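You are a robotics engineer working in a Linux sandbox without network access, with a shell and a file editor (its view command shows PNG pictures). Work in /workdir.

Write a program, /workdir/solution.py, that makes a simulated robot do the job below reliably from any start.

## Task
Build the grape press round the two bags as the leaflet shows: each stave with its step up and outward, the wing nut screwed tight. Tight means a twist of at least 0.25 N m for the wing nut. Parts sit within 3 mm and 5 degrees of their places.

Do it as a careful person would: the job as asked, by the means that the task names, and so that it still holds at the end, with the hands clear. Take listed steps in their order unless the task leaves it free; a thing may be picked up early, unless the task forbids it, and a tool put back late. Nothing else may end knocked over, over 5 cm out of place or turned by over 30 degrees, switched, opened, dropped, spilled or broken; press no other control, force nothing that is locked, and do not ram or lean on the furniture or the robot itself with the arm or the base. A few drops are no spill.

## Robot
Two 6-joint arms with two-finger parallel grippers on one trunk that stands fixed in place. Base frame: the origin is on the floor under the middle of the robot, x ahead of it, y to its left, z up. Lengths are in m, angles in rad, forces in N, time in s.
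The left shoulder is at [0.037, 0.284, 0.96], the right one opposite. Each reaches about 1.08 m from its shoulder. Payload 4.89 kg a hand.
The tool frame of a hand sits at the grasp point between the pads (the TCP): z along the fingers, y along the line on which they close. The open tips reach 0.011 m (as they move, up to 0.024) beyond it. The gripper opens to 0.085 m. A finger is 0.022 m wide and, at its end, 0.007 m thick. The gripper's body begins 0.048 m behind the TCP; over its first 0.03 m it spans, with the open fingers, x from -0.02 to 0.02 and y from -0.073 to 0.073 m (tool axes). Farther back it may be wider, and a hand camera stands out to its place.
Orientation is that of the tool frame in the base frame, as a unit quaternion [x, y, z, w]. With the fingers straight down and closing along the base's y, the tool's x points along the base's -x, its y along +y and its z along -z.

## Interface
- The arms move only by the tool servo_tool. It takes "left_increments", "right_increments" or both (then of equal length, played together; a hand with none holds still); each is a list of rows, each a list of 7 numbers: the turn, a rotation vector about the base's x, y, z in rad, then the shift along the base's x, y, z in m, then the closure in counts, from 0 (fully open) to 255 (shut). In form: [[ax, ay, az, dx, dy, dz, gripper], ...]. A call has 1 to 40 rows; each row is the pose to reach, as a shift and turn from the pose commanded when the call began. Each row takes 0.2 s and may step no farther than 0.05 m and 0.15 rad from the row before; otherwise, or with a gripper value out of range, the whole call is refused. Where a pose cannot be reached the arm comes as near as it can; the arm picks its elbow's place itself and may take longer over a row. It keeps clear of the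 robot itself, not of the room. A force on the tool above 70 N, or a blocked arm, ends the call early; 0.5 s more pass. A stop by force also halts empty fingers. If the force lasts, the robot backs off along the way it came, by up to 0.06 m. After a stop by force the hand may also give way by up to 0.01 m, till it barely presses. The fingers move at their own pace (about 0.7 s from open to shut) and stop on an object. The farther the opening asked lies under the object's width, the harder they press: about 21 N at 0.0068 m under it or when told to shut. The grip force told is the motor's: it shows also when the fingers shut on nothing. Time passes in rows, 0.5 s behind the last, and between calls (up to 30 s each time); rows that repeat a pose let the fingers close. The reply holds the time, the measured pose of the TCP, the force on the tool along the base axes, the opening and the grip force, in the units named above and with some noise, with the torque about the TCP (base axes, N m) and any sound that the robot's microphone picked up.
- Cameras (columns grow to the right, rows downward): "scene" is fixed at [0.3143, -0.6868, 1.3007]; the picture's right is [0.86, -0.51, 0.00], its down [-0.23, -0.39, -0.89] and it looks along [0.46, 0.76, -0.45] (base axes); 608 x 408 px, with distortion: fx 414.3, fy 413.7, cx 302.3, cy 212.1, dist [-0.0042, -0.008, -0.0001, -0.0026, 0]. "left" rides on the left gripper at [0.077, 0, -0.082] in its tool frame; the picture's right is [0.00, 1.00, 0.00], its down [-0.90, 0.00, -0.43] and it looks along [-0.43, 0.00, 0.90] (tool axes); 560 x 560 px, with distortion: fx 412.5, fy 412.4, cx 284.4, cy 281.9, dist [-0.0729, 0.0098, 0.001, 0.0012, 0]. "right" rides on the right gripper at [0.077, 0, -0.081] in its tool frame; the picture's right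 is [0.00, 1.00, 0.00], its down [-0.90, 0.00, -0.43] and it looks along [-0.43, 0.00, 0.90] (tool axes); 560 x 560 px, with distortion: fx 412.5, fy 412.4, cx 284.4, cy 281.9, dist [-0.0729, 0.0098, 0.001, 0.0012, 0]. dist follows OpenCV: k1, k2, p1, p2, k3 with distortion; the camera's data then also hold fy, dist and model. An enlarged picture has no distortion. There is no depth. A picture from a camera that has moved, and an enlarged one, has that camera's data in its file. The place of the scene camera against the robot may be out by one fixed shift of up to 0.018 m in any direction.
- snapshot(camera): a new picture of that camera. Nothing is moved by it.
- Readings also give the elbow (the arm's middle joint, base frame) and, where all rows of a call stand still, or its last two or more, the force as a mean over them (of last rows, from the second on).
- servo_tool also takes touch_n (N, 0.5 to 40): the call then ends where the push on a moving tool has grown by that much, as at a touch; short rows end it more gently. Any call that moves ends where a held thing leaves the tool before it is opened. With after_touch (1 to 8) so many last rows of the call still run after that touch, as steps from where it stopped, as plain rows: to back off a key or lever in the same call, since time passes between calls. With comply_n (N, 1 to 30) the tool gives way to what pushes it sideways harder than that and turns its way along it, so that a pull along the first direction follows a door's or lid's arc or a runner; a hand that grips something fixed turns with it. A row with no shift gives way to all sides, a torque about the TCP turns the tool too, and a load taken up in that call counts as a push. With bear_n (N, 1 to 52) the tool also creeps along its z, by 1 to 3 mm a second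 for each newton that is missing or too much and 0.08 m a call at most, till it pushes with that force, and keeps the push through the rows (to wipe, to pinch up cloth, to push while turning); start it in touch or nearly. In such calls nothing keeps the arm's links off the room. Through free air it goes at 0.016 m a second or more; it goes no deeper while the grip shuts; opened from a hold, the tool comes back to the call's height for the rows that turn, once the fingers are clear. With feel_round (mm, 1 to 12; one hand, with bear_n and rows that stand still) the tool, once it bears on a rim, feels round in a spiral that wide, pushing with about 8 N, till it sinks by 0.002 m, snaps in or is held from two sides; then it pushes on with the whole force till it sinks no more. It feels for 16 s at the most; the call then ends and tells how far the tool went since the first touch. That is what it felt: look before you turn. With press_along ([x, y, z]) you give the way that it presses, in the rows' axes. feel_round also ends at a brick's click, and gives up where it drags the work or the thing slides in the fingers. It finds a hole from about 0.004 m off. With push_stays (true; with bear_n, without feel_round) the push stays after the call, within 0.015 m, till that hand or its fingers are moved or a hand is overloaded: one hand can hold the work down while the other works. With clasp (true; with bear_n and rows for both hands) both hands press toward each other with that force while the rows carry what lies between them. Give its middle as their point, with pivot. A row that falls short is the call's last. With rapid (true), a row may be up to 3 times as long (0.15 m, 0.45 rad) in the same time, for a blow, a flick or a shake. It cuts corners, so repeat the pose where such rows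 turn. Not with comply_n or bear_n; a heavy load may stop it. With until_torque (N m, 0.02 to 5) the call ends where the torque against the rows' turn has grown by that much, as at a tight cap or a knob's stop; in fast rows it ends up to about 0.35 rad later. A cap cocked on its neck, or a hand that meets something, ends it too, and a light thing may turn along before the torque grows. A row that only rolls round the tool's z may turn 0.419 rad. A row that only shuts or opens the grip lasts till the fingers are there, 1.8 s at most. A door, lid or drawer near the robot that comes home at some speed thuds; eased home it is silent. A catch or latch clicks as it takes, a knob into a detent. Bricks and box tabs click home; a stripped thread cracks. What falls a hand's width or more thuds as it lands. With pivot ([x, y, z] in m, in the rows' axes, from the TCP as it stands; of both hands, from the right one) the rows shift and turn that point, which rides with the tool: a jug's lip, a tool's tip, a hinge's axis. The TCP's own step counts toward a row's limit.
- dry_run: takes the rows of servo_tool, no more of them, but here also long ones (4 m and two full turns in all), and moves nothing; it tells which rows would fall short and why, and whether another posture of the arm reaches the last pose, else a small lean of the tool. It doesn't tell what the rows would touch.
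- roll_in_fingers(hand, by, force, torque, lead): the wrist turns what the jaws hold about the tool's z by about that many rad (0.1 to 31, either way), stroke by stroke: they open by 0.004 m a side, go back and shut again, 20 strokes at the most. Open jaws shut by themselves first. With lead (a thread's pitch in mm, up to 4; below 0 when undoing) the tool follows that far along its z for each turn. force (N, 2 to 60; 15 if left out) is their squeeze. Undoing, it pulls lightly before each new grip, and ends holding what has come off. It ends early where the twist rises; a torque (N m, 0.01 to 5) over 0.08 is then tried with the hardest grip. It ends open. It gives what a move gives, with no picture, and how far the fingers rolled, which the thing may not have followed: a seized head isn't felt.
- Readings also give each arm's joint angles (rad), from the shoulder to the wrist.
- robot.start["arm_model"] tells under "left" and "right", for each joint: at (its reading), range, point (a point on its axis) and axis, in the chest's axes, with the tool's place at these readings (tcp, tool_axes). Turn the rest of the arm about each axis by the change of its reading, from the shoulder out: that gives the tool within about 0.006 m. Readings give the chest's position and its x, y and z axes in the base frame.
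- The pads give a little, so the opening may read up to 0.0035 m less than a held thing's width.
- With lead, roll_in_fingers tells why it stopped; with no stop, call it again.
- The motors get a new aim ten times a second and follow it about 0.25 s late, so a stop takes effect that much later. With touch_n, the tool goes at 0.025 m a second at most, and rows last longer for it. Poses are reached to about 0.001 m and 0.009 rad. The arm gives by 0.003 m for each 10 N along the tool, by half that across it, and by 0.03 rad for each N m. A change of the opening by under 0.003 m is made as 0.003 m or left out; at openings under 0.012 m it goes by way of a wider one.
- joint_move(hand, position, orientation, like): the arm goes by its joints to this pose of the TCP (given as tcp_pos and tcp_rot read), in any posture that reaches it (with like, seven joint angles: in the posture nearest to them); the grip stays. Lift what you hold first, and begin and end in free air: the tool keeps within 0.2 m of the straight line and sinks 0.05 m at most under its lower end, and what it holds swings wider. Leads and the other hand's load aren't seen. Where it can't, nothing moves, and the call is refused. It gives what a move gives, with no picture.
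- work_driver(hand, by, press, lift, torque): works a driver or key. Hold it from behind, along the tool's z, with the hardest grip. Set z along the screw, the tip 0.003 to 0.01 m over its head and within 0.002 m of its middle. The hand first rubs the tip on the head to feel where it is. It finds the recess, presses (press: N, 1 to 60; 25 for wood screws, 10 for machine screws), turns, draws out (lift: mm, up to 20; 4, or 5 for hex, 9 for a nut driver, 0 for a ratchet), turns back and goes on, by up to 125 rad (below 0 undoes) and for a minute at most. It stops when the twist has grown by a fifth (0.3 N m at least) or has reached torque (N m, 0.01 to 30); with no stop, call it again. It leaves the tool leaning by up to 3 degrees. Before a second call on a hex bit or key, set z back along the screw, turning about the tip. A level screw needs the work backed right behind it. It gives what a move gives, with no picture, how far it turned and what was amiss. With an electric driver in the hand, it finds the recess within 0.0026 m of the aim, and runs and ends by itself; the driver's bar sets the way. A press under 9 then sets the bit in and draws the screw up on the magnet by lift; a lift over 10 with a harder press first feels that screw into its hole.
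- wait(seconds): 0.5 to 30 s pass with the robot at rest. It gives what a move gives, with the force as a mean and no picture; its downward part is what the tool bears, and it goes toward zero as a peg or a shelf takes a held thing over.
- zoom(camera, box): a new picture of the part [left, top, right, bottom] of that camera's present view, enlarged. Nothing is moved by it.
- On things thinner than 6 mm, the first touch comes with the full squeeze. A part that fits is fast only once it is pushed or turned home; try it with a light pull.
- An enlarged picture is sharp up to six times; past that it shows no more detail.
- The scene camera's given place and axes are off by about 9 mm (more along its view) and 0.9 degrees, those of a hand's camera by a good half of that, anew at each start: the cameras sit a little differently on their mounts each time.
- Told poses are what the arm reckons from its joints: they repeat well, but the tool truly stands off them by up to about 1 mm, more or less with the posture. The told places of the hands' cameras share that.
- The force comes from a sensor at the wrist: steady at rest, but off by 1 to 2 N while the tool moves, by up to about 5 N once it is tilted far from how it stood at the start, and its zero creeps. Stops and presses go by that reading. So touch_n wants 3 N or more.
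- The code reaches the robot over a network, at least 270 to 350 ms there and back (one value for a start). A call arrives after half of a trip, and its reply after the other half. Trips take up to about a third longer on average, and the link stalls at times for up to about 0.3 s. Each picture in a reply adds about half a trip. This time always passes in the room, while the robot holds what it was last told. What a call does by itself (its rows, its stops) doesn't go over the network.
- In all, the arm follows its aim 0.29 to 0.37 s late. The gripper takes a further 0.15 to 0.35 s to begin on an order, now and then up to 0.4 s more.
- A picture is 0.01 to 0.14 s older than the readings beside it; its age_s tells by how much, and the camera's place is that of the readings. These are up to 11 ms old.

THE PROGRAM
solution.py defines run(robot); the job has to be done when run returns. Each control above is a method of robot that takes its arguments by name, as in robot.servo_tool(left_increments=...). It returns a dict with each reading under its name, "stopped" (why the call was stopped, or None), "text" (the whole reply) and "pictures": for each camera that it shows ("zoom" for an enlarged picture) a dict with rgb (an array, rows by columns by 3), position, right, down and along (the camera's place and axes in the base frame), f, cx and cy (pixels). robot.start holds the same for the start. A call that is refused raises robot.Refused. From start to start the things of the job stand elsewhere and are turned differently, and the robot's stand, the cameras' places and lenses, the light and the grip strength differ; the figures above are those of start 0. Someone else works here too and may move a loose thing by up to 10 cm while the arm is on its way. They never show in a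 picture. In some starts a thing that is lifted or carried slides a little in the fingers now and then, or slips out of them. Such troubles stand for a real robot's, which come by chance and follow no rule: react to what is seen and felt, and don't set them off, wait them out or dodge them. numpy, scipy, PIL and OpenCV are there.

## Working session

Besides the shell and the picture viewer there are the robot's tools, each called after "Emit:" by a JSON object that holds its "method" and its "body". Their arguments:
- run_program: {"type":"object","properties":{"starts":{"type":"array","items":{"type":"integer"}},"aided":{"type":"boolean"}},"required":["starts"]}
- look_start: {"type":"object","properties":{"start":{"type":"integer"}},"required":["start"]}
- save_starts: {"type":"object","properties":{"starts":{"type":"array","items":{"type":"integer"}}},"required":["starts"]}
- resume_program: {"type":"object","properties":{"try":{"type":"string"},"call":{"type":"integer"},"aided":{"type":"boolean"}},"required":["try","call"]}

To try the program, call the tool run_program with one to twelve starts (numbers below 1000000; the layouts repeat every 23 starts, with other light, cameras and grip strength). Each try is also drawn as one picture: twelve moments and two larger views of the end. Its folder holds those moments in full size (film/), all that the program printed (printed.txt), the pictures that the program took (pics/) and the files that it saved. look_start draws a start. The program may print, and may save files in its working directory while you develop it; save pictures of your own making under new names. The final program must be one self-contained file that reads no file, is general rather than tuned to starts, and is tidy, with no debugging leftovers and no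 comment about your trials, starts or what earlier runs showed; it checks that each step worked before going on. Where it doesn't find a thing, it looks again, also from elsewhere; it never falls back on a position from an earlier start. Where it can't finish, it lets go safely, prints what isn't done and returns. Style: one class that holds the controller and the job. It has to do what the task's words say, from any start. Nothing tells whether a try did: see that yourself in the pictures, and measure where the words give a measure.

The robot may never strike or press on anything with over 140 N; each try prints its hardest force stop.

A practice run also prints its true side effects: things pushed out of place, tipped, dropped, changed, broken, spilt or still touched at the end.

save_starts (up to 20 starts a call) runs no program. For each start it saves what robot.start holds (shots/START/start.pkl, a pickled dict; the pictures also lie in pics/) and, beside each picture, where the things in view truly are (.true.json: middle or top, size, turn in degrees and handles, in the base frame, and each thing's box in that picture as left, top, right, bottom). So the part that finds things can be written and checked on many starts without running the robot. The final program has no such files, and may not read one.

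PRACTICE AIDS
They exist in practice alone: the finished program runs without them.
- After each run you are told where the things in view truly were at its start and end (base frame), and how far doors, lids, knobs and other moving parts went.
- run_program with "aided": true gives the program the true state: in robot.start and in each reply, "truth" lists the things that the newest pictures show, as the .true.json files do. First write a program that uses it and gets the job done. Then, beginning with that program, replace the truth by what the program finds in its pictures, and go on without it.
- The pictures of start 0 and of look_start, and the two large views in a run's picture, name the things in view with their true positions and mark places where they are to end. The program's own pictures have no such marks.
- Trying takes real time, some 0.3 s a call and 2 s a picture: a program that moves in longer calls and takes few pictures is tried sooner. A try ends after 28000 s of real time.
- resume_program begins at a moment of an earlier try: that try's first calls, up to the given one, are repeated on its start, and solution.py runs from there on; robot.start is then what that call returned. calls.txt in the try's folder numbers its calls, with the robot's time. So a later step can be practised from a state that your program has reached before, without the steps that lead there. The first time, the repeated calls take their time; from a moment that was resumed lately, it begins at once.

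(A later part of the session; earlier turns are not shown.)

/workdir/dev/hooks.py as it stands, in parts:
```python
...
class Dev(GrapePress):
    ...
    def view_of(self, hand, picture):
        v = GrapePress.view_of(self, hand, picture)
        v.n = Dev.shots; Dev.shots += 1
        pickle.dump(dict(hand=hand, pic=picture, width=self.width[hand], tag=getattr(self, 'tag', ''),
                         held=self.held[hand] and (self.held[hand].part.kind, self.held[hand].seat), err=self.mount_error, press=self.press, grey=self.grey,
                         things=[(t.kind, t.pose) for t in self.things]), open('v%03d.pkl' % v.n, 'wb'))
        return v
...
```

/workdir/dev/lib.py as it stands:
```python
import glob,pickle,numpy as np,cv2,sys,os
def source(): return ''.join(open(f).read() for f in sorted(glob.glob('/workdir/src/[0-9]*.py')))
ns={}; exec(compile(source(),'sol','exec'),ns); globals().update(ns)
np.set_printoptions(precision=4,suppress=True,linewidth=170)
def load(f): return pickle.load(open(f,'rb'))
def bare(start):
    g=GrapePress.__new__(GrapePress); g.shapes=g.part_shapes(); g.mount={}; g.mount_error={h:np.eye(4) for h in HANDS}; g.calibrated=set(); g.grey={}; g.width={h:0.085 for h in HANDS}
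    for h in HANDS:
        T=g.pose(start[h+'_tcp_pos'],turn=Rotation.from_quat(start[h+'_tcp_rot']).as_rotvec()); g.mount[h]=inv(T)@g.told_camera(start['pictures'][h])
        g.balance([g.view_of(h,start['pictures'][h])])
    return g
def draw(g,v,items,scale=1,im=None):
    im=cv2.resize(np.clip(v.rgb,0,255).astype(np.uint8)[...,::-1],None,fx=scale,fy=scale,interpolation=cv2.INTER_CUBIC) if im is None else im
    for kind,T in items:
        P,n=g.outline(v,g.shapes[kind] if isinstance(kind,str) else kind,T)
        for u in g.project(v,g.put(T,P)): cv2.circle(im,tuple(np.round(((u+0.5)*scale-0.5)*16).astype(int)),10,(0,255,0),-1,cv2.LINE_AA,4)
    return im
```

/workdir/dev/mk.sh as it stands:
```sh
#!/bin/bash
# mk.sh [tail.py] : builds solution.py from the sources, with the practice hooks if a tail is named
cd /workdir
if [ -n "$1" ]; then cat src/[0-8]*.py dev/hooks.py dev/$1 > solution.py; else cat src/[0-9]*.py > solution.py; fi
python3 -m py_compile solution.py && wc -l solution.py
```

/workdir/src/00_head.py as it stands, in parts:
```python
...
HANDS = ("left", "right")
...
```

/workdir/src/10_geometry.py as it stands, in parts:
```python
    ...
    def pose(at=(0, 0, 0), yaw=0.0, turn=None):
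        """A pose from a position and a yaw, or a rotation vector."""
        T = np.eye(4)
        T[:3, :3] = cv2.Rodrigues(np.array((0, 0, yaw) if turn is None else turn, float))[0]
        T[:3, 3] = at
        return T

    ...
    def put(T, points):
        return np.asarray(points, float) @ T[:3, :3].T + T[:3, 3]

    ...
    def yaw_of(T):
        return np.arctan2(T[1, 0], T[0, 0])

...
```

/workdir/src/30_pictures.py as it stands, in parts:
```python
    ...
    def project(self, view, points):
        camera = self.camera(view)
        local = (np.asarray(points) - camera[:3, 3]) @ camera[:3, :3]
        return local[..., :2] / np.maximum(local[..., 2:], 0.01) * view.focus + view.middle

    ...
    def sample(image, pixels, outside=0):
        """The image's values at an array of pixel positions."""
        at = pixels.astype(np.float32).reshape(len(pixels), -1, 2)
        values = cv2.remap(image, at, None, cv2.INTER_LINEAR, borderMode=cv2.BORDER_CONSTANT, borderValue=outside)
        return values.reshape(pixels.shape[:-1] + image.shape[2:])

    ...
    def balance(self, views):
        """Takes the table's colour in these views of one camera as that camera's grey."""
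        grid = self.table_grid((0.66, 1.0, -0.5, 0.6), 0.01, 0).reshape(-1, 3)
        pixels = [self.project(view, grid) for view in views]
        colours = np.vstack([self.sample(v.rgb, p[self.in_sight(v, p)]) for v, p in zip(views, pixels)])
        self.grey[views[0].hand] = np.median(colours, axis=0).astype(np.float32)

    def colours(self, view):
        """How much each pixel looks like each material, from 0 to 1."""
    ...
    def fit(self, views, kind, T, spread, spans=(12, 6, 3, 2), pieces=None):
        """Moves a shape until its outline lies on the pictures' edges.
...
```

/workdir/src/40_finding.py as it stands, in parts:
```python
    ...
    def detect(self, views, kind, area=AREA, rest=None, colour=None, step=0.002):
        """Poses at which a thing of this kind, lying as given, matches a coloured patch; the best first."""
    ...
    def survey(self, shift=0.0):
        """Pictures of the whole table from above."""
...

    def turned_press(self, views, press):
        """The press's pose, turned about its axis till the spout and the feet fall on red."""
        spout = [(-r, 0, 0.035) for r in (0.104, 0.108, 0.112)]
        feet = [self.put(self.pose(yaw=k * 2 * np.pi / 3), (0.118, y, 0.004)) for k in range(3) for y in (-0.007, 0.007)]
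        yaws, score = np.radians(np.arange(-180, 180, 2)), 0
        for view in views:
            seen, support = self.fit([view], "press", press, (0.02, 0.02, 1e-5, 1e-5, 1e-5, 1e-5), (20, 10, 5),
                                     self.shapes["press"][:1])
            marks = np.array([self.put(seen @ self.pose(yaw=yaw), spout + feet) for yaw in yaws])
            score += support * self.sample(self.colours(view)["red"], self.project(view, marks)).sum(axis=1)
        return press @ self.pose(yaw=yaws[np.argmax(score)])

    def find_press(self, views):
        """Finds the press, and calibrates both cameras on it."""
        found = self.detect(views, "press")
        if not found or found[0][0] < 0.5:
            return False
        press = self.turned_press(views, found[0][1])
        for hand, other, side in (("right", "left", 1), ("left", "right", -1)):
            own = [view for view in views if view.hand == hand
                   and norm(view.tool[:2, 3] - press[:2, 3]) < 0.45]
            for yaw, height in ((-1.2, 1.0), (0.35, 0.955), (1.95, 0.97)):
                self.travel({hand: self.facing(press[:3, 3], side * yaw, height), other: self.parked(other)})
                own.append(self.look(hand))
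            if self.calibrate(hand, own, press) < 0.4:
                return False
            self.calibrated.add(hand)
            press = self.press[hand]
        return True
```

View /workdir/dev/v.png

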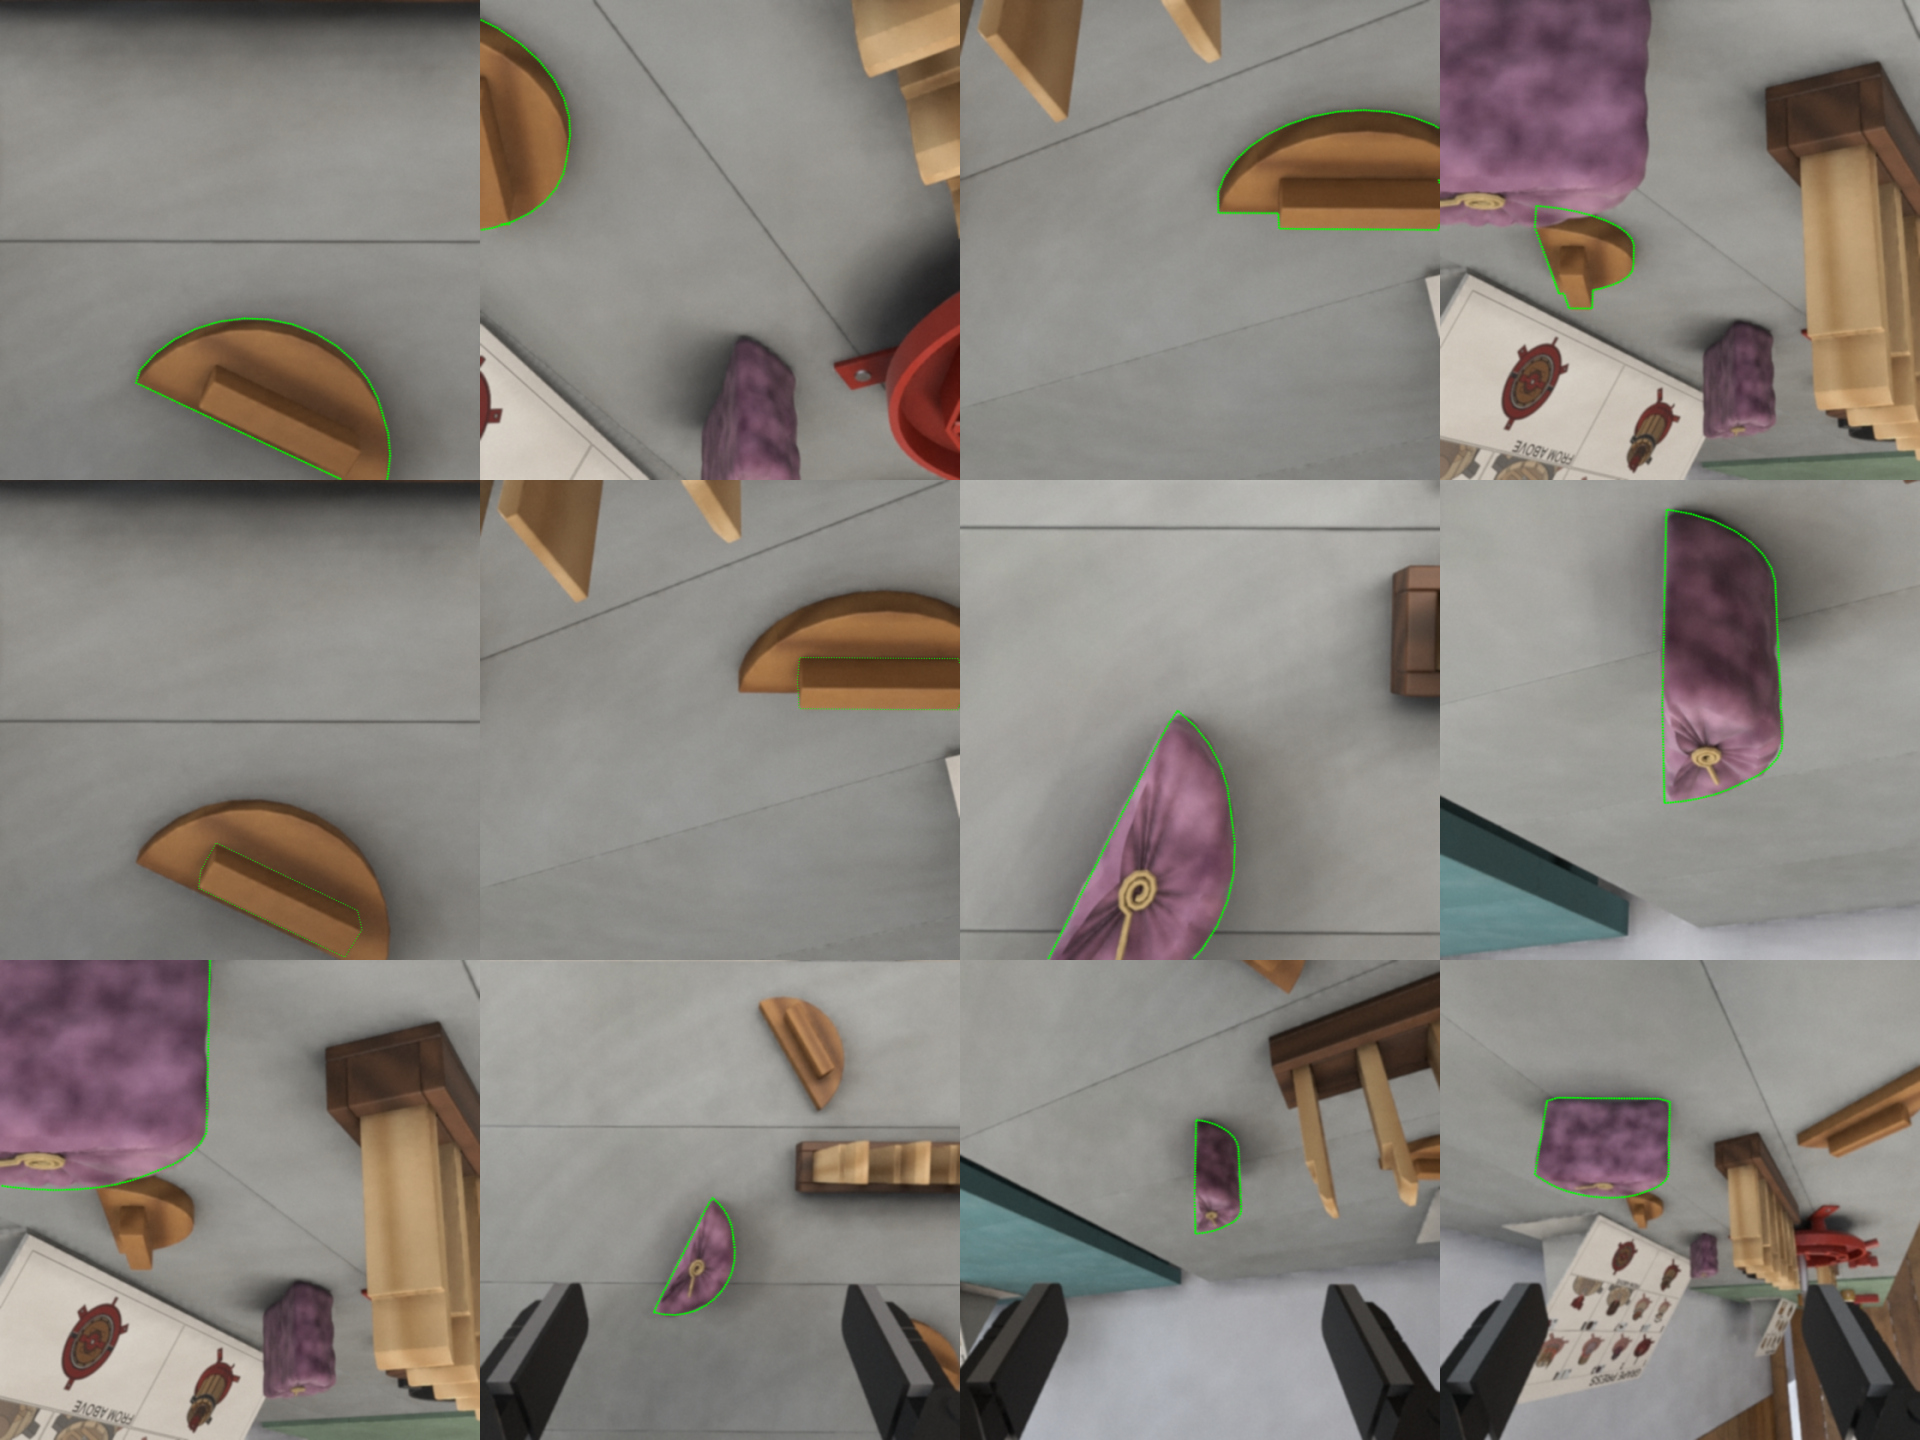

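```bash
cd /workdir; python3 - <<'EOF'
s=open('src/40_finding.py').read()
a=s.index('    def turned_press'); b=s.index('    def find_press')
s=s[:a]+'''    def turned_press(self, views, press):
        """The press's pose, turned about its axis till the spout and the feet fall on red, with none beside them."""
        marks = [(-r, y, 0.035, -0.5 if y else 1) for r in (0.104, 0.108, 0.112) for y in (-0.013, 0, 0.013)]
        marks += [(*self.put(self.pose(yaw=k * 2 * np.pi / 3), (0.118, y, 0.004)), 1)
                  for k in range(3) for y in (-0.007, 0.007)]
        marks, yaws, score = np.array(marks), np.radians(np.arange(-180, 180, 2)), 0
        for view in views:
            seen, support = self.fit([view], "press", press, (0.02, 0.02, 1e-5, 1e-5, 1e-5, 1e-5), (20, 10, 5),
                                     self.shapes["press"][:1])
            points = np.array([self.put(seen @ self.pose(yaw=yaw), marks[:, :3]) for yaw in yaws])
            score += support * self.sample(self.colours(view)["red"], self.project(view, points)) @ marks[:, 3]
        spout_to_robot = 1 + 0.15 * np.cos(yaws + self.yaw_of(press))
        return press @ self.pose(yaw=yaws[np.argmax(score * spout_to_robot)])

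'''+s[b:]
open('src/40_finding.py','w').write(s)
EOF
cat > dev/t_survey.py <<'EOF'

def run(robot):
    t0=time.time(); g = Dev(robot)
    views = [g.view_of(h, robot.start['pictures'][h]) for h in HANDS] + g.survey()
    for h in HANDS: g.balance([v for v in views if v.hand == h])
    print(g.find_press(views), [(g.press[h][:2,3], round(g.yaw_of(g.press[h]),3)) for h in g.press])
    pickle.dump((g.mount_error,g.press,g.grey),open('cal.pkl','wb'))
EOF
dev/mk.sh t_survey.py
cd dev; cat > tp.py <<'EOF'
from lib import *
for s in (2,5,8,14):
    g=bare(load(f'/workdir/shots/{s}/start.pkl'))
    ds=[load(f'/workdir/runs/007_start{s}/v%03d.pkl'%k) for k in range(6)]
    vs=[g.view_of(d['hand'],d['pic']) for d in ds]
    for h in HANDS: g.balance([v for v in vs if v.hand==h])
    f=g.detect(vs,'press'); T=g.turned_press(vs,f[0][1]); print(s,f[0][0],T[:2,3],np.degrees(g.yaw_of(T)))
EOF
python3 tp.py
python3 - <<'EOF'
import json,numpy as np
for s in range(20):
    th={}
    for c in ('scene','left','right'):
        for t in json.load(open(f'/workdir/shots/{s}/pics/000_{c}.true.json'))['things']: th[(t['name'],tuple(t['centre']))]=t
    L=[t for t in th.values()]
    d=lambda t:min(np.hypot(t['centre'][0]-.06,t['centre'][1]-y) for y in (.42,-.42))
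    print(s,' '.join('%s(%.2f,%.2f,%d|%.2f)'%(t['name'].split()[-1],*t['centre'][:2],t['yaw'],d(t)) for t in L if 'stave' not in t['name']), sorted({(t['yaw'],t['tilt']) for t in L if 'stave' in t['name']}))
EOF
```

```text
583 solution.py
2 0.7746764 [0.7795 0.046 ] 0.0
5 0.812534 [0.7975 0.15  ] 0.0
8 0.7961619 [0.7895 0.042 ] 0.0
14 0.82980406 [0.7895 0.15  ] 0.0
0 bag(0.88,-0.10,60|0.88) bag(0.93,0.03,-91|0.95) hoop(0.91,0.53,-83|0.85) board(0.67,-0.03,-138|0.73) [(-2.0, 0), (177.0, 0)]
1 bag(0.83,-0.07,2|0.84) bag(0.89,-0.34,63|0.83) hoop(1.01,0.39,-84|0.95) board(0.69,-0.17,-122|0.68) [(-179.0, 0), (0.0, 0)]
2 bag(0.96,0.04,51|0.97) bag(0.87,-0.36,-26|0.81) hoop(0.93,0.44,-51|0.87) board(0.95,-0.17,63|0.93) [(0.0, 0), (180.0, 0)]
3 bag(0.83,-0.05,-159|0.86) bag(1.01,-0.24,34|0.97) hoop(0.96,0.49,-175|0.91) board(0.67,0.06,173|0.71) [(8.0, 0), (170.0, 0)]
4 bag(0.89,-0.19,150|0.86) bag(0.83,-0.33,52|0.77) hoop(1.06,0.40,158|1.00) board(0.88,-0.00,-88|0.92) [(10.0, 0), (154.0, 0)]
5 bag(0.98,-0.14,-121|0.96) bag(0.97,0.03,-78|0.99) hoop(0.85,0.43,89|0.79) board(0.67,0.09,92|0.69) [(-3.0, 0), (162.0, 0)]
6 bag(0.93,-0.12,114|0.92) bag(0.66,-0.10,-92|0.68) hoop(0.94,0.10,87|0.94) board(0.95,-0.28,-138|0.90) [(-171.0, 0), (20.0, 0)]
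7 bag(0.93,-0.39,-52|0.87) bag(0.96,-0.20,45|0.93) hoop(1.03,0.27,34|0.98) board(0.68,-0.05,115|0.72) [(-163.0, 0), (-11.0, 0)]
8 bag(1.00,-0.06,88|1.01) bag(0.99,-0.38,49|0.93) hoop(0.94,0.37,101|0.89) board(0.73,-0.15,-136|0.72) [(5.0, 0), (180.0, 0)]
9 bag(0.93,-0.15,-142|0.91) bag(0.86,-0.30,123|0.81) hoop(0.95,0.34,-86|0.89) board(0.66,-0.01,-70|0.73) [(2.0, 0), (179.0, 0)]
10 bag(0.98,-0.16,175|0.96) bag(0.99,0.03,-98|1.01) hoop(0.95,0.24,-80|0.91) board(0.75,-0.17,-78|0.73) [(5.0, 0), (169.0, 0)]
11 bag(0.99,-0.07,-67|0.99) bag(0.91,-0.30,-76|0.85) hoop(1.03,0.32,-22|0.98) board(0.71,-0.17,84|0.69) [(0.0, 0), (177.0, 0)]
12 bag(0.87,-0.10,-160|0.87) bag(0.85,-0.43,-38|0.79) hoop(0.91,0.40,-176|0.85) board(0.86,-0.24,177|0.82) [(14.0, 0), (180.0, 0)]
13 bag(0.94,-0.06,135|0.95) bag(0.90,-0.35,-96|0.85) hoop(1.00,0.38,0|0.94) board(0.81,-0.45,104|0.75) [(-13.0, 0), (155.0, 0)]
14 bag(0.73,-0.11,90|0.74) bag(0.97,-0.24,172|0.93) hoop(0.99,0.42,-93|0.93) board(0.68,0.24,-85|0.64) [(2.0, 0), (171.0, 0)]
15 bag(0.94,0.09,21|0.94) bag(0.91,-0.05,-80|0.92) hoop(0.97,0.46,130|0.91) board(0.80,-0.21,155|0.77) [(7.0, 0), (179.0, 0)]
16 bag(0.95,-0.12,37|0.94) bag(0.80,-0.40,-101|0.74) hoop(0.93,0.23,-3|0.89) board(0.71,-0.33,87|0.66) [(-161.0, 0), (-1.0, 0)]
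17 bag(0.90,-0.10,165|0.90) bag(0.76,-0.44,163|0.70) hoop(0.92,0.45,120|0.86) board(0.70,-0.16,85|0.70) [(3.0, 0), (174.0, 0)]
18 bag(0.96,0.10,147|0.95) bag(0.82,-0.38,-179|0.76) hoop(0.95,0.36,-18|0.89) board(0.96,-0.03,75|0.98) [(-163.0, 0), (17.0, 0)]
19 bag(1.01,-0.28,95|0.96) bag(0.90,-0.06,140|0.92) hoop(1.01,0.41,0|0.96) board(0.67,-0.06,80|0.71) [(-179.0, 0), (-31.0, 0)]
```

Emit:
{"method": "run_program", "body": {"starts": [0,1,3,4,6,7,10,11,13,16,18,19]}}

```text
start 0: the program ran to its end; ended at 30 s after 18 calls; force stops 0; side effects: none; picture: runs/008_start0/film.png
truly, at the start (base frame, m): grape bag middle [0.88, -0.099, 0.774], turned 60.0 degrees; grape bag middle [0.928, 0.025, 0.774], turned -91.0 degrees; basket stave middle [0.777, 0.506, 0.8], turned 177.0 degrees; basket stave middle [0.775, 0.47, 0.8], turned 177.0 degrees; basket stave middle [0.774, 0.434, 0.8], turned 177.0 degrees; basket stave middle [0.772, 0.398, 0.8], turned 177.0 degrees; basket stave middle [0.77, 0.362, 0.8], turned 177.0 degrees; basket stave middle [0.769, 0.326, 0.8], turned 177.0 degrees; basket stave middle [0.771, -0.022, 0.8], turned -2.0 degrees; basket stave middle [0.77, -0.058, 0.8], turned -2.0 degrees; basket stave middle [0.768, -0.094, 0.8], turned -2.0 degrees; basket stave middle [0.767, -0.13, 0.8], turned -2.0 degrees; basket stave middle [0.766, -0.166, 0.8], turned -2.0 degrees; basket stave middle [0.764, -0.202, 0.8], turned -2.0 degrees; iron hoop middle [0.907, 0.526, 0.748], turned -83.0 degrees; half round board middle [0.672, -0.031, 0.754], turned -138.0 degrees
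truly, at the end (base frame, m): grape bag middle [0.88, -0.099, 0.774], turned 60.0 degrees; grape bag middle [0.928, 0.025, 0.774], turned -91.0 degrees; basket stave middle [0.777, 0.506, 0.8], turned 177.0 degrees; basket stave middle [0.775, 0.47, 0.8], turned 177.0 degrees; basket stave middle [0.774, 0.434, 0.8], turned 177.0 degrees; basket stave middle [0.772, 0.398, 0.8], turned 177.0 degrees; basket stave middle [0.77, 0.362, 0.8], turned 177.0 degrees; basket stave middle [0.769, 0.326, 0.8], turned 177.0 degrees; basket stave middle [0.771, -0.022, 0.8], turned -2.0 degrees; basket stave middle [0.77, -0.058, 0.8], turned -2.0 degrees; basket stave middle [0.768, -0.094, 0.8], turned -2.0 degrees; basket stave middle [0.767, -0.13, 0.8], turned -2.0 degrees; basket stave middle [0.766, -0.166, 0.8], turned -2.0 degrees; basket stave middle [0.764, -0.202, 0.8], turned -2.0 degrees; iron hoop middle [0.907, 0.526, 0.748], turned -83.0 degrees; half round board middle [0.672, -0.031, 0.754], turned -138.0 degrees
True [(array([0.7899, 0.1496]), np.float64(-0.002)), (array([0.7904, 0.1482]), np.float64(-0.002))]

start 1: the program ran to its end; ended at 30 s after 18 calls; force stops 0; side effects: none; picture: runs/008_start1/film.png
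truly, at the start (base frame, m): grape bag middle [0.83, -0.075, 0.774], turned 2.0 degrees; grape bag middle [0.89, -0.345, 0.774], turned 63.0 degrees; basket stave middle [0.76, 0.403, 0.8], turned -179.0 degrees; basket stave middle [0.76, 0.367, 0.8], turned -179.0 degrees; basket stave middle [0.761, 0.331, 0.8], turned -179.0 degrees; basket stave middle [0.762, 0.295, 0.8], turned -179.0 degrees; basket stave middle [0.762, 0.259, 0.8], turned -179.0 degrees; basket stave middle [0.763, 0.223, 0.8], turned -179.0 degrees; basket stave middle [0.775, -0.135, 0.8], turned 0.0 degrees; basket stave middle [0.775, -0.171, 0.8], turned 0.0 degrees; basket stave middle [0.775, -0.207, 0.8], turned 0.0 degrees; basket stave middle [0.775, -0.243, 0.8], turned 0.0 degrees; basket stave middle [0.775, -0.279, 0.8], turned 0.0 degrees; basket stave middle [0.775, -0.315, 0.8], turned 0.0 degrees; iron hoop middle [1.014, 0.386, 0.748], turned -84.0 degrees; half round board middle [0.691, -0.166, 0.754], turned -122.0 degrees
truly, at the end (base frame, m): grape bag middle [0.83, -0.075, 0.774], turned 2.0 degrees; grape bag middle [0.89, -0.345, 0.774], turned 63.0 degrees; basket stave middle [0.76, 0.403, 0.8], turned -179.0 degrees; basket stave middle [0.76, 0.367, 0.8], turned -179.0 degrees; basket stave middle [0.761, 0.331, 0.8], turned -179.0 degrees; basket stave middle [0.762, 0.295, 0.8], turned -179.0 degrees; basket stave middle [0.762, 0.259, 0.8], turned -179.0 degrees; basket stave middle [0.763, 0.223, 0.8], turned -179.0 degrees; basket stave middle [0.775, -0.135, 0.8], turned 0.0 degrees; basket stave middle [0.775, -0.171, 0.8], turned 0.0 degrees; basket stave middle [0.775, -0.207, 0.8], turned 0.0 degrees; basket stave middle [0.775, -0.243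, 0.8], turned 0.0 degrees; basket stave middle [0.775, -0.279, 0.8], turned 0.0 degrees; basket stave middle [0.775, -0.315, 0.8], turned 0.0 degrees; iron hoop middle [1.014, 0.386, 0.748], turned -84.0 degrees; half round board middle [0.691, -0.166, 0.754], turned -122.0 degrees
True [(array([0.7903, 0.05  ]), np.float64(-0.002)), (array([0.7909, 0.0503]), np.float64(-0.001))]

start 3: the program ran to its end; ended at 29 s after 18 calls; force stops 0; side effects: none; picture: runs/008_start3/film.png
truly, at the start (base frame, m): grape bag middle [0.832, -0.049, 0.774], turned -159.0 degrees; grape bag middle [1.015, -0.245, 0.774], turned 34.0 degrees; basket stave middle [0.802, 0.46, 0.8], turned 170.0 degrees; basket stave middle [0.796, 0.425, 0.8], turned 170.0 degrees; basket stave middle [0.79, 0.389, 0.8], turned 170.0 degrees; basket stave middle [0.783, 0.354, 0.8], turned 170.0 degrees; basket stave middle [0.777, 0.318, 0.8], turned 170.0 degrees; basket stave middle [0.771, 0.283, 0.8], turned 170.0 degrees; basket stave middle [0.711, -0.035, 0.8], turned 8.0 degrees; basket stave middle [0.717, -0.07, 0.8], turned 8.0 degrees; basket stave middle [0.722, -0.106, 0.8], turned 8.0 degrees; basket stave middle [0.727, -0.142, 0.8], turned 8.0 degrees; basket stave middle [0.732, -0.177, 0.8], turned 8.0 degrees; basket stave middle [0.737, -0.213, 0.8], turned 8.0 degrees; iron hoop middle [0.965, 0.492, 0.748], turned -175.0 degrees; half round board middle [0.669, 0.062, 0.754], turned 173.0 degrees
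truly, at the end (base frame, m): grape bag middle [0.832, -0.049, 0.774], turned -159.0 degrees; grape bag middle [1.015, -0.245, 0.774], turned 34.0 degrees; basket stave middle [0.802, 0.46, 0.8], turned 170.0 degrees; basket stave middle [0.796, 0.425, 0.8], turned 170.0 degrees; basket stave middle [0.79, 0.389, 0.8], turned 170.0 degrees; basket stave middle [0.783, 0.354, 0.8], turned 170.0 degrees; basket stave middle [0.777, 0.318, 0.8], turned 170.0 degrees; basket stave middle [0.771, 0.283, 0.8], turned 170.0 degrees; basket stave middle [0.711, -0.035, 0.8], turned 8.0 degrees; basket stave middle [0.717, -0.07, 0.8], turned 8.0 degrees; basket stave middle [0.722, -0.106, 0.8], turned 8.0 degrees; basket stave middle [0.727, -0.142, 0.8], turned 8.0 degrees; basket stave middle [0.732, -0.177, 0.8], turned 8.0 degrees; basket stave middle [0.737, -0.213, 0.8], turned 8.0 degrees; iron hoop middle [0.965, 0.492, 0.748], turned -175.0 degrees; half round board middle [0.669, 0.062, 0.754], turned 173.0 degrees
True [(array([0.7908, 0.1498]), np.float64(0.001)), (array([0.79  , 0.1493]), np.float64(-0.001))]

start 4: the program ran to its end; ended at 31 s after 18 calls; force stops 0; side effects: none; picture: runs/008_start4/film.png
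truly, at the start (base frame, m): grape bag middle [0.893, -0.19, 0.774], turned 150.0 degrees; grape bag middle [0.827, -0.329, 0.774], turned 52.0 degrees; basket stave middle [0.835, 0.494, 0.8], turned 154.0 degrees; basket stave middle [0.819, 0.462, 0.8], turned 154.0 degrees; basket stave middle [0.803, 0.43, 0.8], turned 154.0 degrees; basket stave middle [0.787, 0.397, 0.8], turned 154.0 degrees; basket stave middle [0.771, 0.365, 0.8], turned 154.0 degrees; basket stave middle [0.755, 0.333, 0.8], turned 154.0 degrees; basket stave middle [0.709, -0.074, 0.8], turned 10.0 degrees; basket stave middle [0.715, -0.109, 0.8], turned 10.0 degrees; basket stave middle [0.721, -0.145, 0.8], turned 10.0 degrees; basket stave middle [0.727, -0.18, 0.8], turned 10.0 degrees; basket stave middle [0.733, -0.216, 0.8], turned 10.0 degrees; basket stave middle [0.739, -0.251, 0.8], turned 10.0 degrees; iron hoop middle [1.064, 0.399, 0.748], turned 158.0 degrees; half round board middle [0.884, -0.002, 0.754], turned -88.0 degrees
truly, at the end (base frame, m): grape bag middle [0.893, -0.19, 0.774], turned 150.0 degrees; grape bag middle [0.827, -0.329, 0.774], turned 52.0 degrees; basket stave middle [0.835, 0.494, 0.8], turned 154.0 degrees; basket stave middle [0.819, 0.462, 0.8], turned 154.0 degrees; basket stave middle [0.803, 0.43, 0.8], turned 154.0 degrees; basket stave middle [0.787, 0.397, 0.8], turned 154.0 degrees; basket stave middle [0.771, 0.365, 0.8], turned 154.0 degrees; basket stave middle [0.755, 0.333, 0.8], turned 154.0 degrees; basket stave middle [0.709, -0.074, 0.8], turned 10.0 degrees; basket stave middle [0.715, -0.109, 0.8], turned 10.0 degrees; basket stave middle [0.721, -0.145, 0.8], turned 10.0 degrees; basket stave middle [0.727, -0.18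, 0.8], turned 10.0 degrees; basket stave middle [0.733, -0.216, 0.8], turned 10.0 degrees; basket stave middle [0.739, -0.251, 0.8], turned 10.0 degrees; iron hoop middle [1.064, 0.399, 0.748], turned 158.0 degrees; half round board middle [0.884, -0.002, 0.754], turned -88.0 degrees
True [(array([0.7898, 0.0989]), np.float64(-0.0)), (array([0.7903, 0.0996]), np.float64(-0.003))]

start 6: the program ran to its end; ended at 29 s after 18 calls; force stops 0; side effects: none; picture: runs/008_start6/film.png
truly, at the start (base frame, m): grape bag middle [0.934, -0.123, 0.774], turned 114.0 degrees; grape bag middle [0.657, -0.099, 0.774], turned -92.0 degrees; basket stave middle [0.74, 0.302, 0.8], turned -171.0 degrees; basket stave middle [0.745, 0.266, 0.8], turned -171.0 degrees; basket stave middle [0.751, 0.231, 0.8], turned -171.0 degrees; basket stave middle [0.756, 0.195, 0.8], turned -171.0 degrees; basket stave middle [0.761, 0.16, 0.8], turned -171.0 degrees; basket stave middle [0.767, 0.124, 0.8], turned -171.0 degrees; basket stave middle [0.795, -0.265, 0.8], turned 20.0 degrees; basket stave middle [0.808, -0.299, 0.8], turned 20.0 degrees; basket stave middle [0.82, -0.333, 0.8], turned 20.0 degrees; basket stave middle [0.833, -0.367, 0.8], turned 20.0 degrees; basket stave middle [0.845, -0.4, 0.8], turned 20.0 degrees; basket stave middle [0.857, -0.434, 0.8], turned 20.0 degrees; iron hoop middle [0.94, 0.104, 0.748], turned 87.0 degrees; half round board middle [0.953, -0.276, 0.754], turned -138.0 degrees
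truly, at the end (base frame, m): grape bag middle [0.934, -0.123, 0.774], turned 114.0 degrees; grape bag middle [0.657, -0.099, 0.774], turned -92.0 degrees; basket stave middle [0.74, 0.302, 0.8], turned -171.0 degrees; basket stave middle [0.745, 0.266, 0.8], turned -171.0 degrees; basket stave middle [0.751, 0.231, 0.8], turned -171.0 degrees; basket stave middle [0.756, 0.195, 0.8], turned -171.0 degrees; basket stave middle [0.761, 0.16, 0.8], turned -171.0 degrees; basket stave middle [0.767, 0.124, 0.8], turned -171.0 degrees; basket stave middle [0.795, -0.265, 0.8], turned 20.0 degrees; basket stave middle [0.808, -0.299, 0.8], turned 20.0 degrees; basket stave middle [0.82, -0.333, 0.8], turned 20.0 degrees; basket stave middle [0.833, -0.367, 0.8], turned 20.0 degrees; basket stave middle [0.845, -0.4, 0.8], turned 20.0 degrees; basket stave middle [0.857, -0.434, 0.8], turned 20.0 degrees; iron hoop middle [0.94, 0.104, 0.748], turned 87.0 degrees; half round board middle [0.953, -0.276, 0.754], turned -138.0 degrees
True [(array([ 0.7895, -0.0499]), np.float64(-0.003)), (array([ 0.7905, -0.0497]), np.float64(-0.0))]

start 7: the program ran to its end; ended at 31 s after 18 calls; force stops 0; side effects: none; picture: runs/008_start7/film.png
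truly, at the start (base frame, m): grape bag middle [0.928, -0.387, 0.774], turned -52.0 degrees; grape bag middle [0.958, -0.195, 0.774], turned 45.0 degrees; basket stave middle [0.727, 0.452, 0.8], turned -163.0 degrees; basket stave middle [0.738, 0.418, 0.8], turned -163.0 degrees; basket stave middle [0.749, 0.383, 0.8], turned -163.0 degrees; basket stave middle [0.759, 0.349, 0.8], turned -163.0 degrees; basket stave middle [0.77, 0.315, 0.8], turned -163.0 degrees; basket stave middle [0.781, 0.28, 0.8], turned -163.0 degrees; basket stave middle [0.814, -0.175, 0.8], turned -11.0 degrees; basket stave middle [0.807, -0.21, 0.8], turned -11.0 degrees; basket stave middle [0.8, -0.245, 0.8], turned -11.0 degrees; basket stave middle [0.793, -0.281, 0.8], turned -11.0 degrees; basket stave middle [0.786, -0.316, 0.8], turned -11.0 degrees; basket stave middle [0.779, -0.351, 0.8], turned -11.0 degrees; iron hoop middle [1.026, 0.273, 0.748], turned 34.0 degrees; half round board middle [0.684, -0.053, 0.754], turned 115.0 degrees
truly, at the end (base frame, m): grape bag middle [0.928, -0.387, 0.774], turned -52.0 degrees; grape bag middle [0.958, -0.195, 0.774], turned 45.0 degrees; basket stave middle [0.727, 0.452, 0.8], turned -163.0 degrees; basket stave middle [0.738, 0.418, 0.8], turned -163.0 degrees; basket stave middle [0.749, 0.383, 0.8], turned -163.0 degrees; basket stave middle [0.759, 0.349, 0.8], turned -163.0 degrees; basket stave middle [0.77, 0.315, 0.8], turned -163.0 degrees; basket stave middle [0.781, 0.28, 0.8], turned -163.0 degrees; basket stave middle [0.814, -0.175, 0.8], turned -11.0 degrees; basket stave middle [0.807, -0.21, 0.8], turned -11.0 degrees; basket stave middle [0.8, -0.245, 0.8], turned -11.0 degrees; basket stave middle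 [0.793, -0.281, 0.8], turned -11.0 degrees; basket stave middle [0.786, -0.316, 0.8], turned -11.0 degrees; basket stave middle [0.779, -0.351, 0.8], turned -11.0 degrees; iron hoop middle [1.026, 0.273, 0.748], turned 34.0 degrees; half round board middle [0.684, -0.053, 0.754], turned 115.0 degrees
True [(array([0.7898, 0.0493]), np.float64(-0.0)), (array([0.7898, 0.0503]), np.float64(0.0))]

start 10: the program ran to its end; ended at 31 s after 18 calls; force stops 0; side effects: none; picture: runs/008_start10/film.png
truly, at the start (base frame, m): grape bag middle [0.985, -0.163, 0.774], turned 175.0 degrees; grape bag middle [0.99, 0.034, 0.774], turned -98.0 degrees; basket stave middle [0.826, 0.408, 0.8], turned 169.0 degrees; basket stave middle [0.819, 0.373, 0.8], turned 169.0 degrees; basket stave middle [0.812, 0.337, 0.8], turned 169.0 degrees; basket stave middle [0.805, 0.302, 0.8], turned 169.0 degrees; basket stave middle [0.797, 0.267, 0.8], turned 169.0 degrees; basket stave middle [0.79, 0.231, 0.8], turned 169.0 degrees; basket stave middle [0.833, -0.062, 0.8], turned 5.0 degrees; basket stave middle [0.836, -0.097, 0.8], turned 5.0 degrees; basket stave middle [0.839, -0.133, 0.8], turned 5.0 degrees; basket stave middle [0.842, -0.169, 0.8], turned 5.0 degrees; basket stave middle [0.846, -0.205, 0.8], turned 5.0 degrees; basket stave middle [0.849, -0.241, 0.8], turned 5.0 degrees; iron hoop middle [0.95, 0.236, 0.748], turned -80.0 degrees; half round board middle [0.746, -0.171, 0.754], turned -78.0 degrees
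truly, at the end (base frame, m): grape bag middle [0.985, -0.163, 0.774], turned 175.0 degrees; grape bag middle [0.99, 0.034, 0.774], turned -98.0 degrees; basket stave middle [0.826, 0.408, 0.8], turned 169.0 degrees; basket stave middle [0.819, 0.373, 0.8], turned 169.0 degrees; basket stave middle [0.812, 0.337, 0.8], turned 169.0 degrees; basket stave middle [0.805, 0.302, 0.8], turned 169.0 degrees; basket stave middle [0.797, 0.267, 0.8], turned 169.0 degrees; basket stave middle [0.79, 0.231, 0.8], turned 169.0 degrees; basket stave middle [0.833, -0.062, 0.8], turned 5.0 degrees; basket stave middle [0.836, -0.097, 0.8], turned 5.0 degrees; basket stave middle [0.839, -0.133, 0.8], turned 5.0 degrees; basket stave middle [0.842, -0.169, 0.8], turned 5.0 degrees; basket stave middle [0.846, -0.205, 0.8], turned 5.0 degrees; basket stave middle [0.849, -0.241, 0.8], turned 5.0 degrees; iron hoop middle [0.95, 0.236, 0.748], turned -80.0 degrees; half round board middle [0.746, -0.171, 0.754], turned -78.0 degrees
True [(array([0.7915, 0.0989]), np.float64(-0.001)), (array([0.79  , 0.0991]), np.float64(-0.002))]

start 11: the program ran to its end; ended at 30 s after 18 calls; force stops 0; side effects: none; picture: runs/008_start11/film.png
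truly, at the start (base frame, m): grape bag middle [0.986, -0.067, 0.774], turned -67.0 degrees; grape bag middle [0.907, -0.305, 0.774], turned -76.0 degrees; basket stave middle [0.813, 0.402, 0.8], turned 177.0 degrees; basket stave middle [0.812, 0.366, 0.8], turned 177.0 degrees; basket stave middle [0.81, 0.33, 0.8], turned 177.0 degrees; basket stave middle [0.808, 0.294, 0.8], turned 177.0 degrees; basket stave middle [0.806, 0.258, 0.8], turned 177.0 degrees; basket stave middle [0.804, 0.222, 0.8], turned 177.0 degrees; basket stave middle [0.79, -0.089, 0.8], turned 0.0 degrees; basket stave middle [0.79, -0.125, 0.8], turned 0.0 degrees; basket stave middle [0.791, -0.161, 0.8], turned 0.0 degrees; basket stave middle [0.791, -0.197, 0.8], turned 0.0 degrees; basket stave middle [0.791, -0.233, 0.8], turned 0.0 degrees; basket stave middle [0.792, -0.269, 0.8], turned 0.0 degrees; iron hoop middle [1.032, 0.315, 0.748], turned -22.0 degrees; half round board middle [0.708, -0.17, 0.754], turned 84.0 degrees
truly, at the end (base frame, m): grape bag middle [0.986, -0.067, 0.774], turned -67.0 degrees; grape bag middle [0.907, -0.305, 0.774], turned -76.0 degrees; basket stave middle [0.813, 0.402, 0.8], turned 177.0 degrees; basket stave middle [0.812, 0.366, 0.8], turned 177.0 degrees; basket stave middle [0.81, 0.33, 0.8], turned 177.0 degrees; basket stave middle [0.808, 0.294, 0.8], turned 177.0 degrees; basket stave middle [0.806, 0.258, 0.8], turned 177.0 degrees; basket stave middle [0.804, 0.222, 0.8], turned 177.0 degrees; basket stave middle [0.79, -0.089, 0.8], turned 0.0 degrees; basket stave middle [0.79, -0.125, 0.8], turned 0.0 degrees; basket stave middle [0.791, -0.161, 0.8], turned 0.0 degrees; basket stave middle [0.791, -0.197, 0.8],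 turned 0.0 degrees; basket stave middle [0.791, -0.233, 0.8], turned 0.0 degrees; basket stave middle [0.792, -0.269, 0.8], turned 0.0 degrees; iron hoop middle [1.032, 0.315, 0.748], turned -22.0 degrees; half round board middle [0.708, -0.17, 0.754], turned 84.0 degrees
True [(array([0.7899, 0.05  ]), np.float64(0.001)), (array([0.7889, 0.0487]), np.float64(-0.002))]

start 13: the program ran to its end; ended at 30 s after 18 calls; force stops 0; side effects: none; picture: runs/008_start13/film.png
truly, at the start (base frame, m): grape bag middle [0.938, -0.056, 0.774], turned 135.0 degrees; grape bag middle [0.903, -0.346, 0.774], turned -96.0 degrees; basket stave middle [0.75, 0.421, 0.8], turned 155.0 degrees; basket stave middle [0.735, 0.389, 0.8], turned 155.0 degrees; basket stave middle [0.72, 0.356, 0.8], turned 155.0 degrees; basket stave middle [0.704, 0.323, 0.8], turned 155.0 degrees; basket stave middle [0.689, 0.291, 0.8], turned 155.0 degrees; basket stave middle [0.674, 0.258, 0.8], turned 155.0 degrees; basket stave middle [0.818, -0.075, 0.8], turned -13.0 degrees; basket stave middle [0.81, -0.11, 0.8], turned -13.0 degrees; basket stave middle [0.802, -0.145, 0.8], turned -13.0 degrees; basket stave middle [0.795, -0.18, 0.8], turned -13.0 degrees; basket stave middle [0.787, -0.215, 0.8], turned -13.0 degrees; basket stave middle [0.779, -0.25, 0.8], turned -13.0 degrees; iron hoop middle [0.997, 0.384, 0.748], turned 0.0 degrees; half round board middle [0.805, -0.451, 0.754], turned 104.0 degrees
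truly, at the end (base frame, m): grape bag middle [0.938, -0.056, 0.774], turned 135.0 degrees; grape bag middle [0.903, -0.346, 0.774], turned -96.0 degrees; basket stave middle [0.75, 0.421, 0.8], turned 155.0 degrees; basket stave middle [0.735, 0.389, 0.8], turned 155.0 degrees; basket stave middle [0.72, 0.356, 0.8], turned 155.0 degrees; basket stave middle [0.704, 0.323, 0.8], turned 155.0 degrees; basket stave middle [0.689, 0.291, 0.8], turned 155.0 degrees; basket stave middle [0.674, 0.258, 0.8], turned 155.0 degrees; basket stave middle [0.818, -0.075, 0.8], turned -13.0 degrees; basket stave middle [0.81, -0.11, 0.8], turned -13.0 degrees; basket stave middle [0.802, -0.145, 0.8], turned -13.0 degrees; basket stave middle [0.795, -0.18, 0.8], turned -13.0 degrees; basket stave middle [0.787, -0.215, 0.8], turned -13.0 degrees; basket stave middle [0.779, -0.25, 0.8], turned -13.0 degrees; iron hoop middle [0.997, 0.384, 0.748], turned 0.0 degrees; half round board middle [0.805, -0.451, 0.754], turned 104.0 degrees
True [(array([0.7906, 0.0496]), np.float64(-0.001)), (array([0.7903, 0.0492]), np.float64(-0.002))]

start 16: the program crashed; ended at 18 s after 12 calls; force stops 0; side effects: none; picture: runs/008_start16/film.png
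truly, at the start (base frame, m): grape bag middle [0.948, -0.124, 0.774], turned 37.0 degrees; grape bag middle [0.797, -0.403, 0.774], turned -101.0 degrees; basket stave middle [0.726, 0.358, 0.8], turned -161.0 degrees; basket stave middle [0.738, 0.324, 0.8], turned -161.0 degrees; basket stave middle [0.75, 0.29, 0.8], turned -161.0 degrees; basket stave middle [0.761, 0.256, 0.8], turned -161.0 degrees; basket stave middle [0.773, 0.222, 0.8], turned -161.0 degrees; basket stave middle [0.784, 0.187, 0.8], turned -161.0 degrees; basket stave middle [0.849, -0.091, 0.8], turned -1.0 degrees; basket stave middle [0.848, -0.127, 0.8], turned -1.0 degrees; basket stave middle [0.847, -0.163, 0.8], turned -1.0 degrees; basket stave middle [0.846, -0.199, 0.8], turned -1.0 degrees; basket stave middle [0.845, -0.235, 0.8], turned -1.0 degrees; basket stave middle [0.845, -0.271, 0.8], turned -1.0 degrees; iron hoop middle [0.933, 0.233, 0.748], turned -3.0 degrees; half round board middle [0.713, -0.33, 0.754], turned 87.0 degrees
truly, at the end (base frame, m): grape bag middle [0.948, -0.124, 0.774], turned 37.0 degrees; grape bag middle [0.797, -0.403, 0.774], turned -101.0 degrees; basket stave middle [0.726, 0.358, 0.8], turned -161.0 degrees; basket stave middle [0.738, 0.324, 0.8], turned -161.0 degrees; basket stave middle [0.75, 0.29, 0.8], turned -161.0 degrees; basket stave middle [0.761, 0.256, 0.8], turned -161.0 degrees; basket stave middle [0.773, 0.222, 0.8], turned -161.0 degrees; basket stave middle [0.784, 0.187, 0.8], turned -161.0 degrees; basket stave middle [0.849, -0.091, 0.8], turned -1.0 degrees; basket stave middle [0.848, -0.127, 0.8], turned -1.0 degrees; basket stave middle [0.847, -0.163, 0.8], turned -1.0 degrees; basket stave middle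 [0.846, -0.199, 0.8], turned -1.0 degrees; basket stave middle [0.845, -0.235, 0.8], turned -1.0 degrees; basket stave middle [0.845, -0.271, 0.8], turned -1.0 degrees; iron hoop middle [0.933, 0.233, 0.748], turned -3.0 degrees; half round board middle [0.713, -0.33, 0.754], turned 87.0 degrees
Traceback (most recent call last):
  File "solution.py", line 582, in run
    print(g.find_press(views), [(g.press[h][:2,3], round(g.yaw_of(g.press[h]),3)) for h in g.press])
          ~~~~~~~~~~~~^^^^^^^
  File "solution.py", line 552, in find_press
    if self.calibrate(hand, own, press) < 0.4:
       ~~~~~~~~~~~~~~^^^^^^^^^^^^^^^^^^
  File "solution.py", line 494, in calibrate
    *self.edges(view, self.project(view, self.put(T, points)), normals, span, "red")))
     ~~~~~~~~~~^^^^^^^^^^^^^^^^^^^^^^^^^^^^^^^^^^^^^^^^^^^^^^^^^^^^^^^^^^^^^^^^^^^^^
  File "solution.py", line 372, in edges
    profile = self.sample(view.rgb, line) / self.grey[view.hand]
              ~~~~~~~~~~~^^^^^^^^^^^^^^^^
  File "solution.py", line 308, in sample
    at = pixels.astype(np.float32).reshape(len(pixels), -1, 2)
ValueError: cannot reshape array of size 0 into shape (0,newaxis,2)

start 18: the program ran to its end; ended at 30 s after 18 calls; force stops 0; side effects: none; picture: runs/008_start18/film.png
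truly, at the start (base frame, m): grape bag middle [0.959, 0.098, 0.774], turned 147.0 degrees; grape bag middle [0.82, -0.377, 0.774], turned -179.0 degrees; basket stave middle [0.729, 0.431, 0.8], turned -163.0 degrees; basket stave middle [0.739, 0.397, 0.8], turned -163.0 degrees; basket stave middle [0.749, 0.363, 0.8], turned -163.0 degrees; basket stave middle [0.76, 0.328, 0.8], turned -163.0 degrees; basket stave middle [0.77, 0.294, 0.8], turned -163.0 degrees; basket stave middle [0.781, 0.259, 0.8], turned -163.0 degrees; basket stave middle [0.822, -0.126, 0.8], turned 17.0 degrees; basket stave middle [0.832, -0.161, 0.8], turned 17.0 degrees; basket stave middle [0.843, -0.196, 0.8], turned 17.0 degrees; basket stave middle [0.853, -0.23, 0.8], turned 17.0 degrees; basket stave middle [0.863, -0.265, 0.8], turned 17.0 degrees; basket stave middle [0.873, -0.299, 0.8], turned 17.0 degrees; iron hoop middle [0.95, 0.363, 0.748], turned -18.0 degrees; half round board middle [0.962, -0.026, 0.754], turned 75.0 degrees
truly, at the end (base frame, m): grape bag middle [0.959, 0.098, 0.774], turned 147.0 degrees; grape bag middle [0.82, -0.377, 0.774], turned -179.0 degrees; basket stave middle [0.729, 0.431, 0.8], turned -163.0 degrees; basket stave middle [0.739, 0.397, 0.8], turned -163.0 degrees; basket stave middle [0.749, 0.363, 0.8], turned -163.0 degrees; basket stave middle [0.76, 0.328, 0.8], turned -163.0 degrees; basket stave middle [0.77, 0.294, 0.8], turned -163.0 degrees; basket stave middle [0.781, 0.259, 0.8], turned -163.0 degrees; basket stave middle [0.822, -0.126, 0.8], turned 17.0 degrees; basket stave middle [0.832, -0.161, 0.8], turned 17.0 degrees; basket stave middle [0.843, -0.196, 0.8], turned 17.0 degrees; basket stave middle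 [0.853, -0.23, 0.8], turned 17.0 degrees; basket stave middle [0.863, -0.265, 0.8], turned 17.0 degrees; basket stave middle [0.873, -0.299, 0.8], turned 17.0 degrees; iron hoop middle [0.95, 0.363, 0.748], turned -18.0 degrees; half round board middle [0.962, -0.026, 0.754], turned 75.0 degrees
True [(array([0.7894, 0.0509]), np.float64(-0.002)), (array([0.7907, 0.0504]), np.float64(-0.001))]

start 19: the program ran to its end; ended at 29 s after 18 calls; force stops 0; side effects: none; picture: runs/008_start19/film.png
truly, at the start (base frame, m): grape bag middle [1.013, -0.276, 0.774], turned 95.0 degrees; grape bag middle [0.903, -0.06, 0.774], turned 140.0 degrees; basket stave middle [0.774, 0.377, 0.8], turned -179.0 degrees; basket stave middle [0.775, 0.341, 0.8], turned -179.0 degrees; basket stave middle [0.776, 0.305, 0.8], turned -179.0 degrees; basket stave middle [0.776, 0.269, 0.8], turned -179.0 degrees; basket stave middle [0.777, 0.233, 0.8], turned -179.0 degrees; basket stave middle [0.778, 0.197, 0.8], turned -179.0 degrees; basket stave middle [0.861, -0.17, 0.8], turned -31.0 degrees; basket stave middle [0.843, -0.201, 0.8], turned -31.0 degrees; basket stave middle [0.825, -0.232, 0.8], turned -31.0 degrees; basket stave middle [0.806, -0.263, 0.8], turned -31.0 degrees; basket stave middle [0.788, -0.294, 0.8], turned -31.0 degrees; basket stave middle [0.77, -0.325, 0.8], turned -31.0 degrees; iron hoop middle [1.015, 0.415, 0.748], turned 0.0 degrees; half round board middle [0.667, -0.059, 0.754], turned 80.0 degrees
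truly, at the end (base frame, m): grape bag middle [1.013, -0.276, 0.774], turned 95.0 degrees; grape bag middle [0.903, -0.06, 0.774], turned 140.0 degrees; basket stave middle [0.774, 0.377, 0.8], turned -179.0 degrees; basket stave middle [0.775, 0.341, 0.8], turned -179.0 degrees; basket stave middle [0.776, 0.305, 0.8], turned -179.0 degrees; basket stave middle [0.776, 0.269, 0.8], turned -179.0 degrees; basket stave middle [0.777, 0.233, 0.8], turned -179.0 degrees; basket stave middle [0.778, 0.197, 0.8], turned -179.0 degrees; basket stave middle [0.861, -0.17, 0.8], turned -31.0 degrees; basket stave middle [0.843, -0.201, 0.8], turned -31.0 degrees; basket stave middle [0.825, -0.232, 0.8], turned -31.0 degrees; basket stave middle [0.806, -0.263, 0.8], turned -31.0 degrees; basket stave middle [0.788, -0.294, 0.8], turned -31.0 degrees; basket stave middle [0.77, -0.325, 0.8], turned -31.0 degrees; iron hoop middle [1.015, 0.415, 0.748], turned 0.0 degrees; half round board middle [0.667, -0.059, 0.754], turned 80.0 degrees
True [(array([0.7905, 0.0501]), np.float64(0.002)), (array([0.7898, 0.0495]), np.float64(-0.0))]
```

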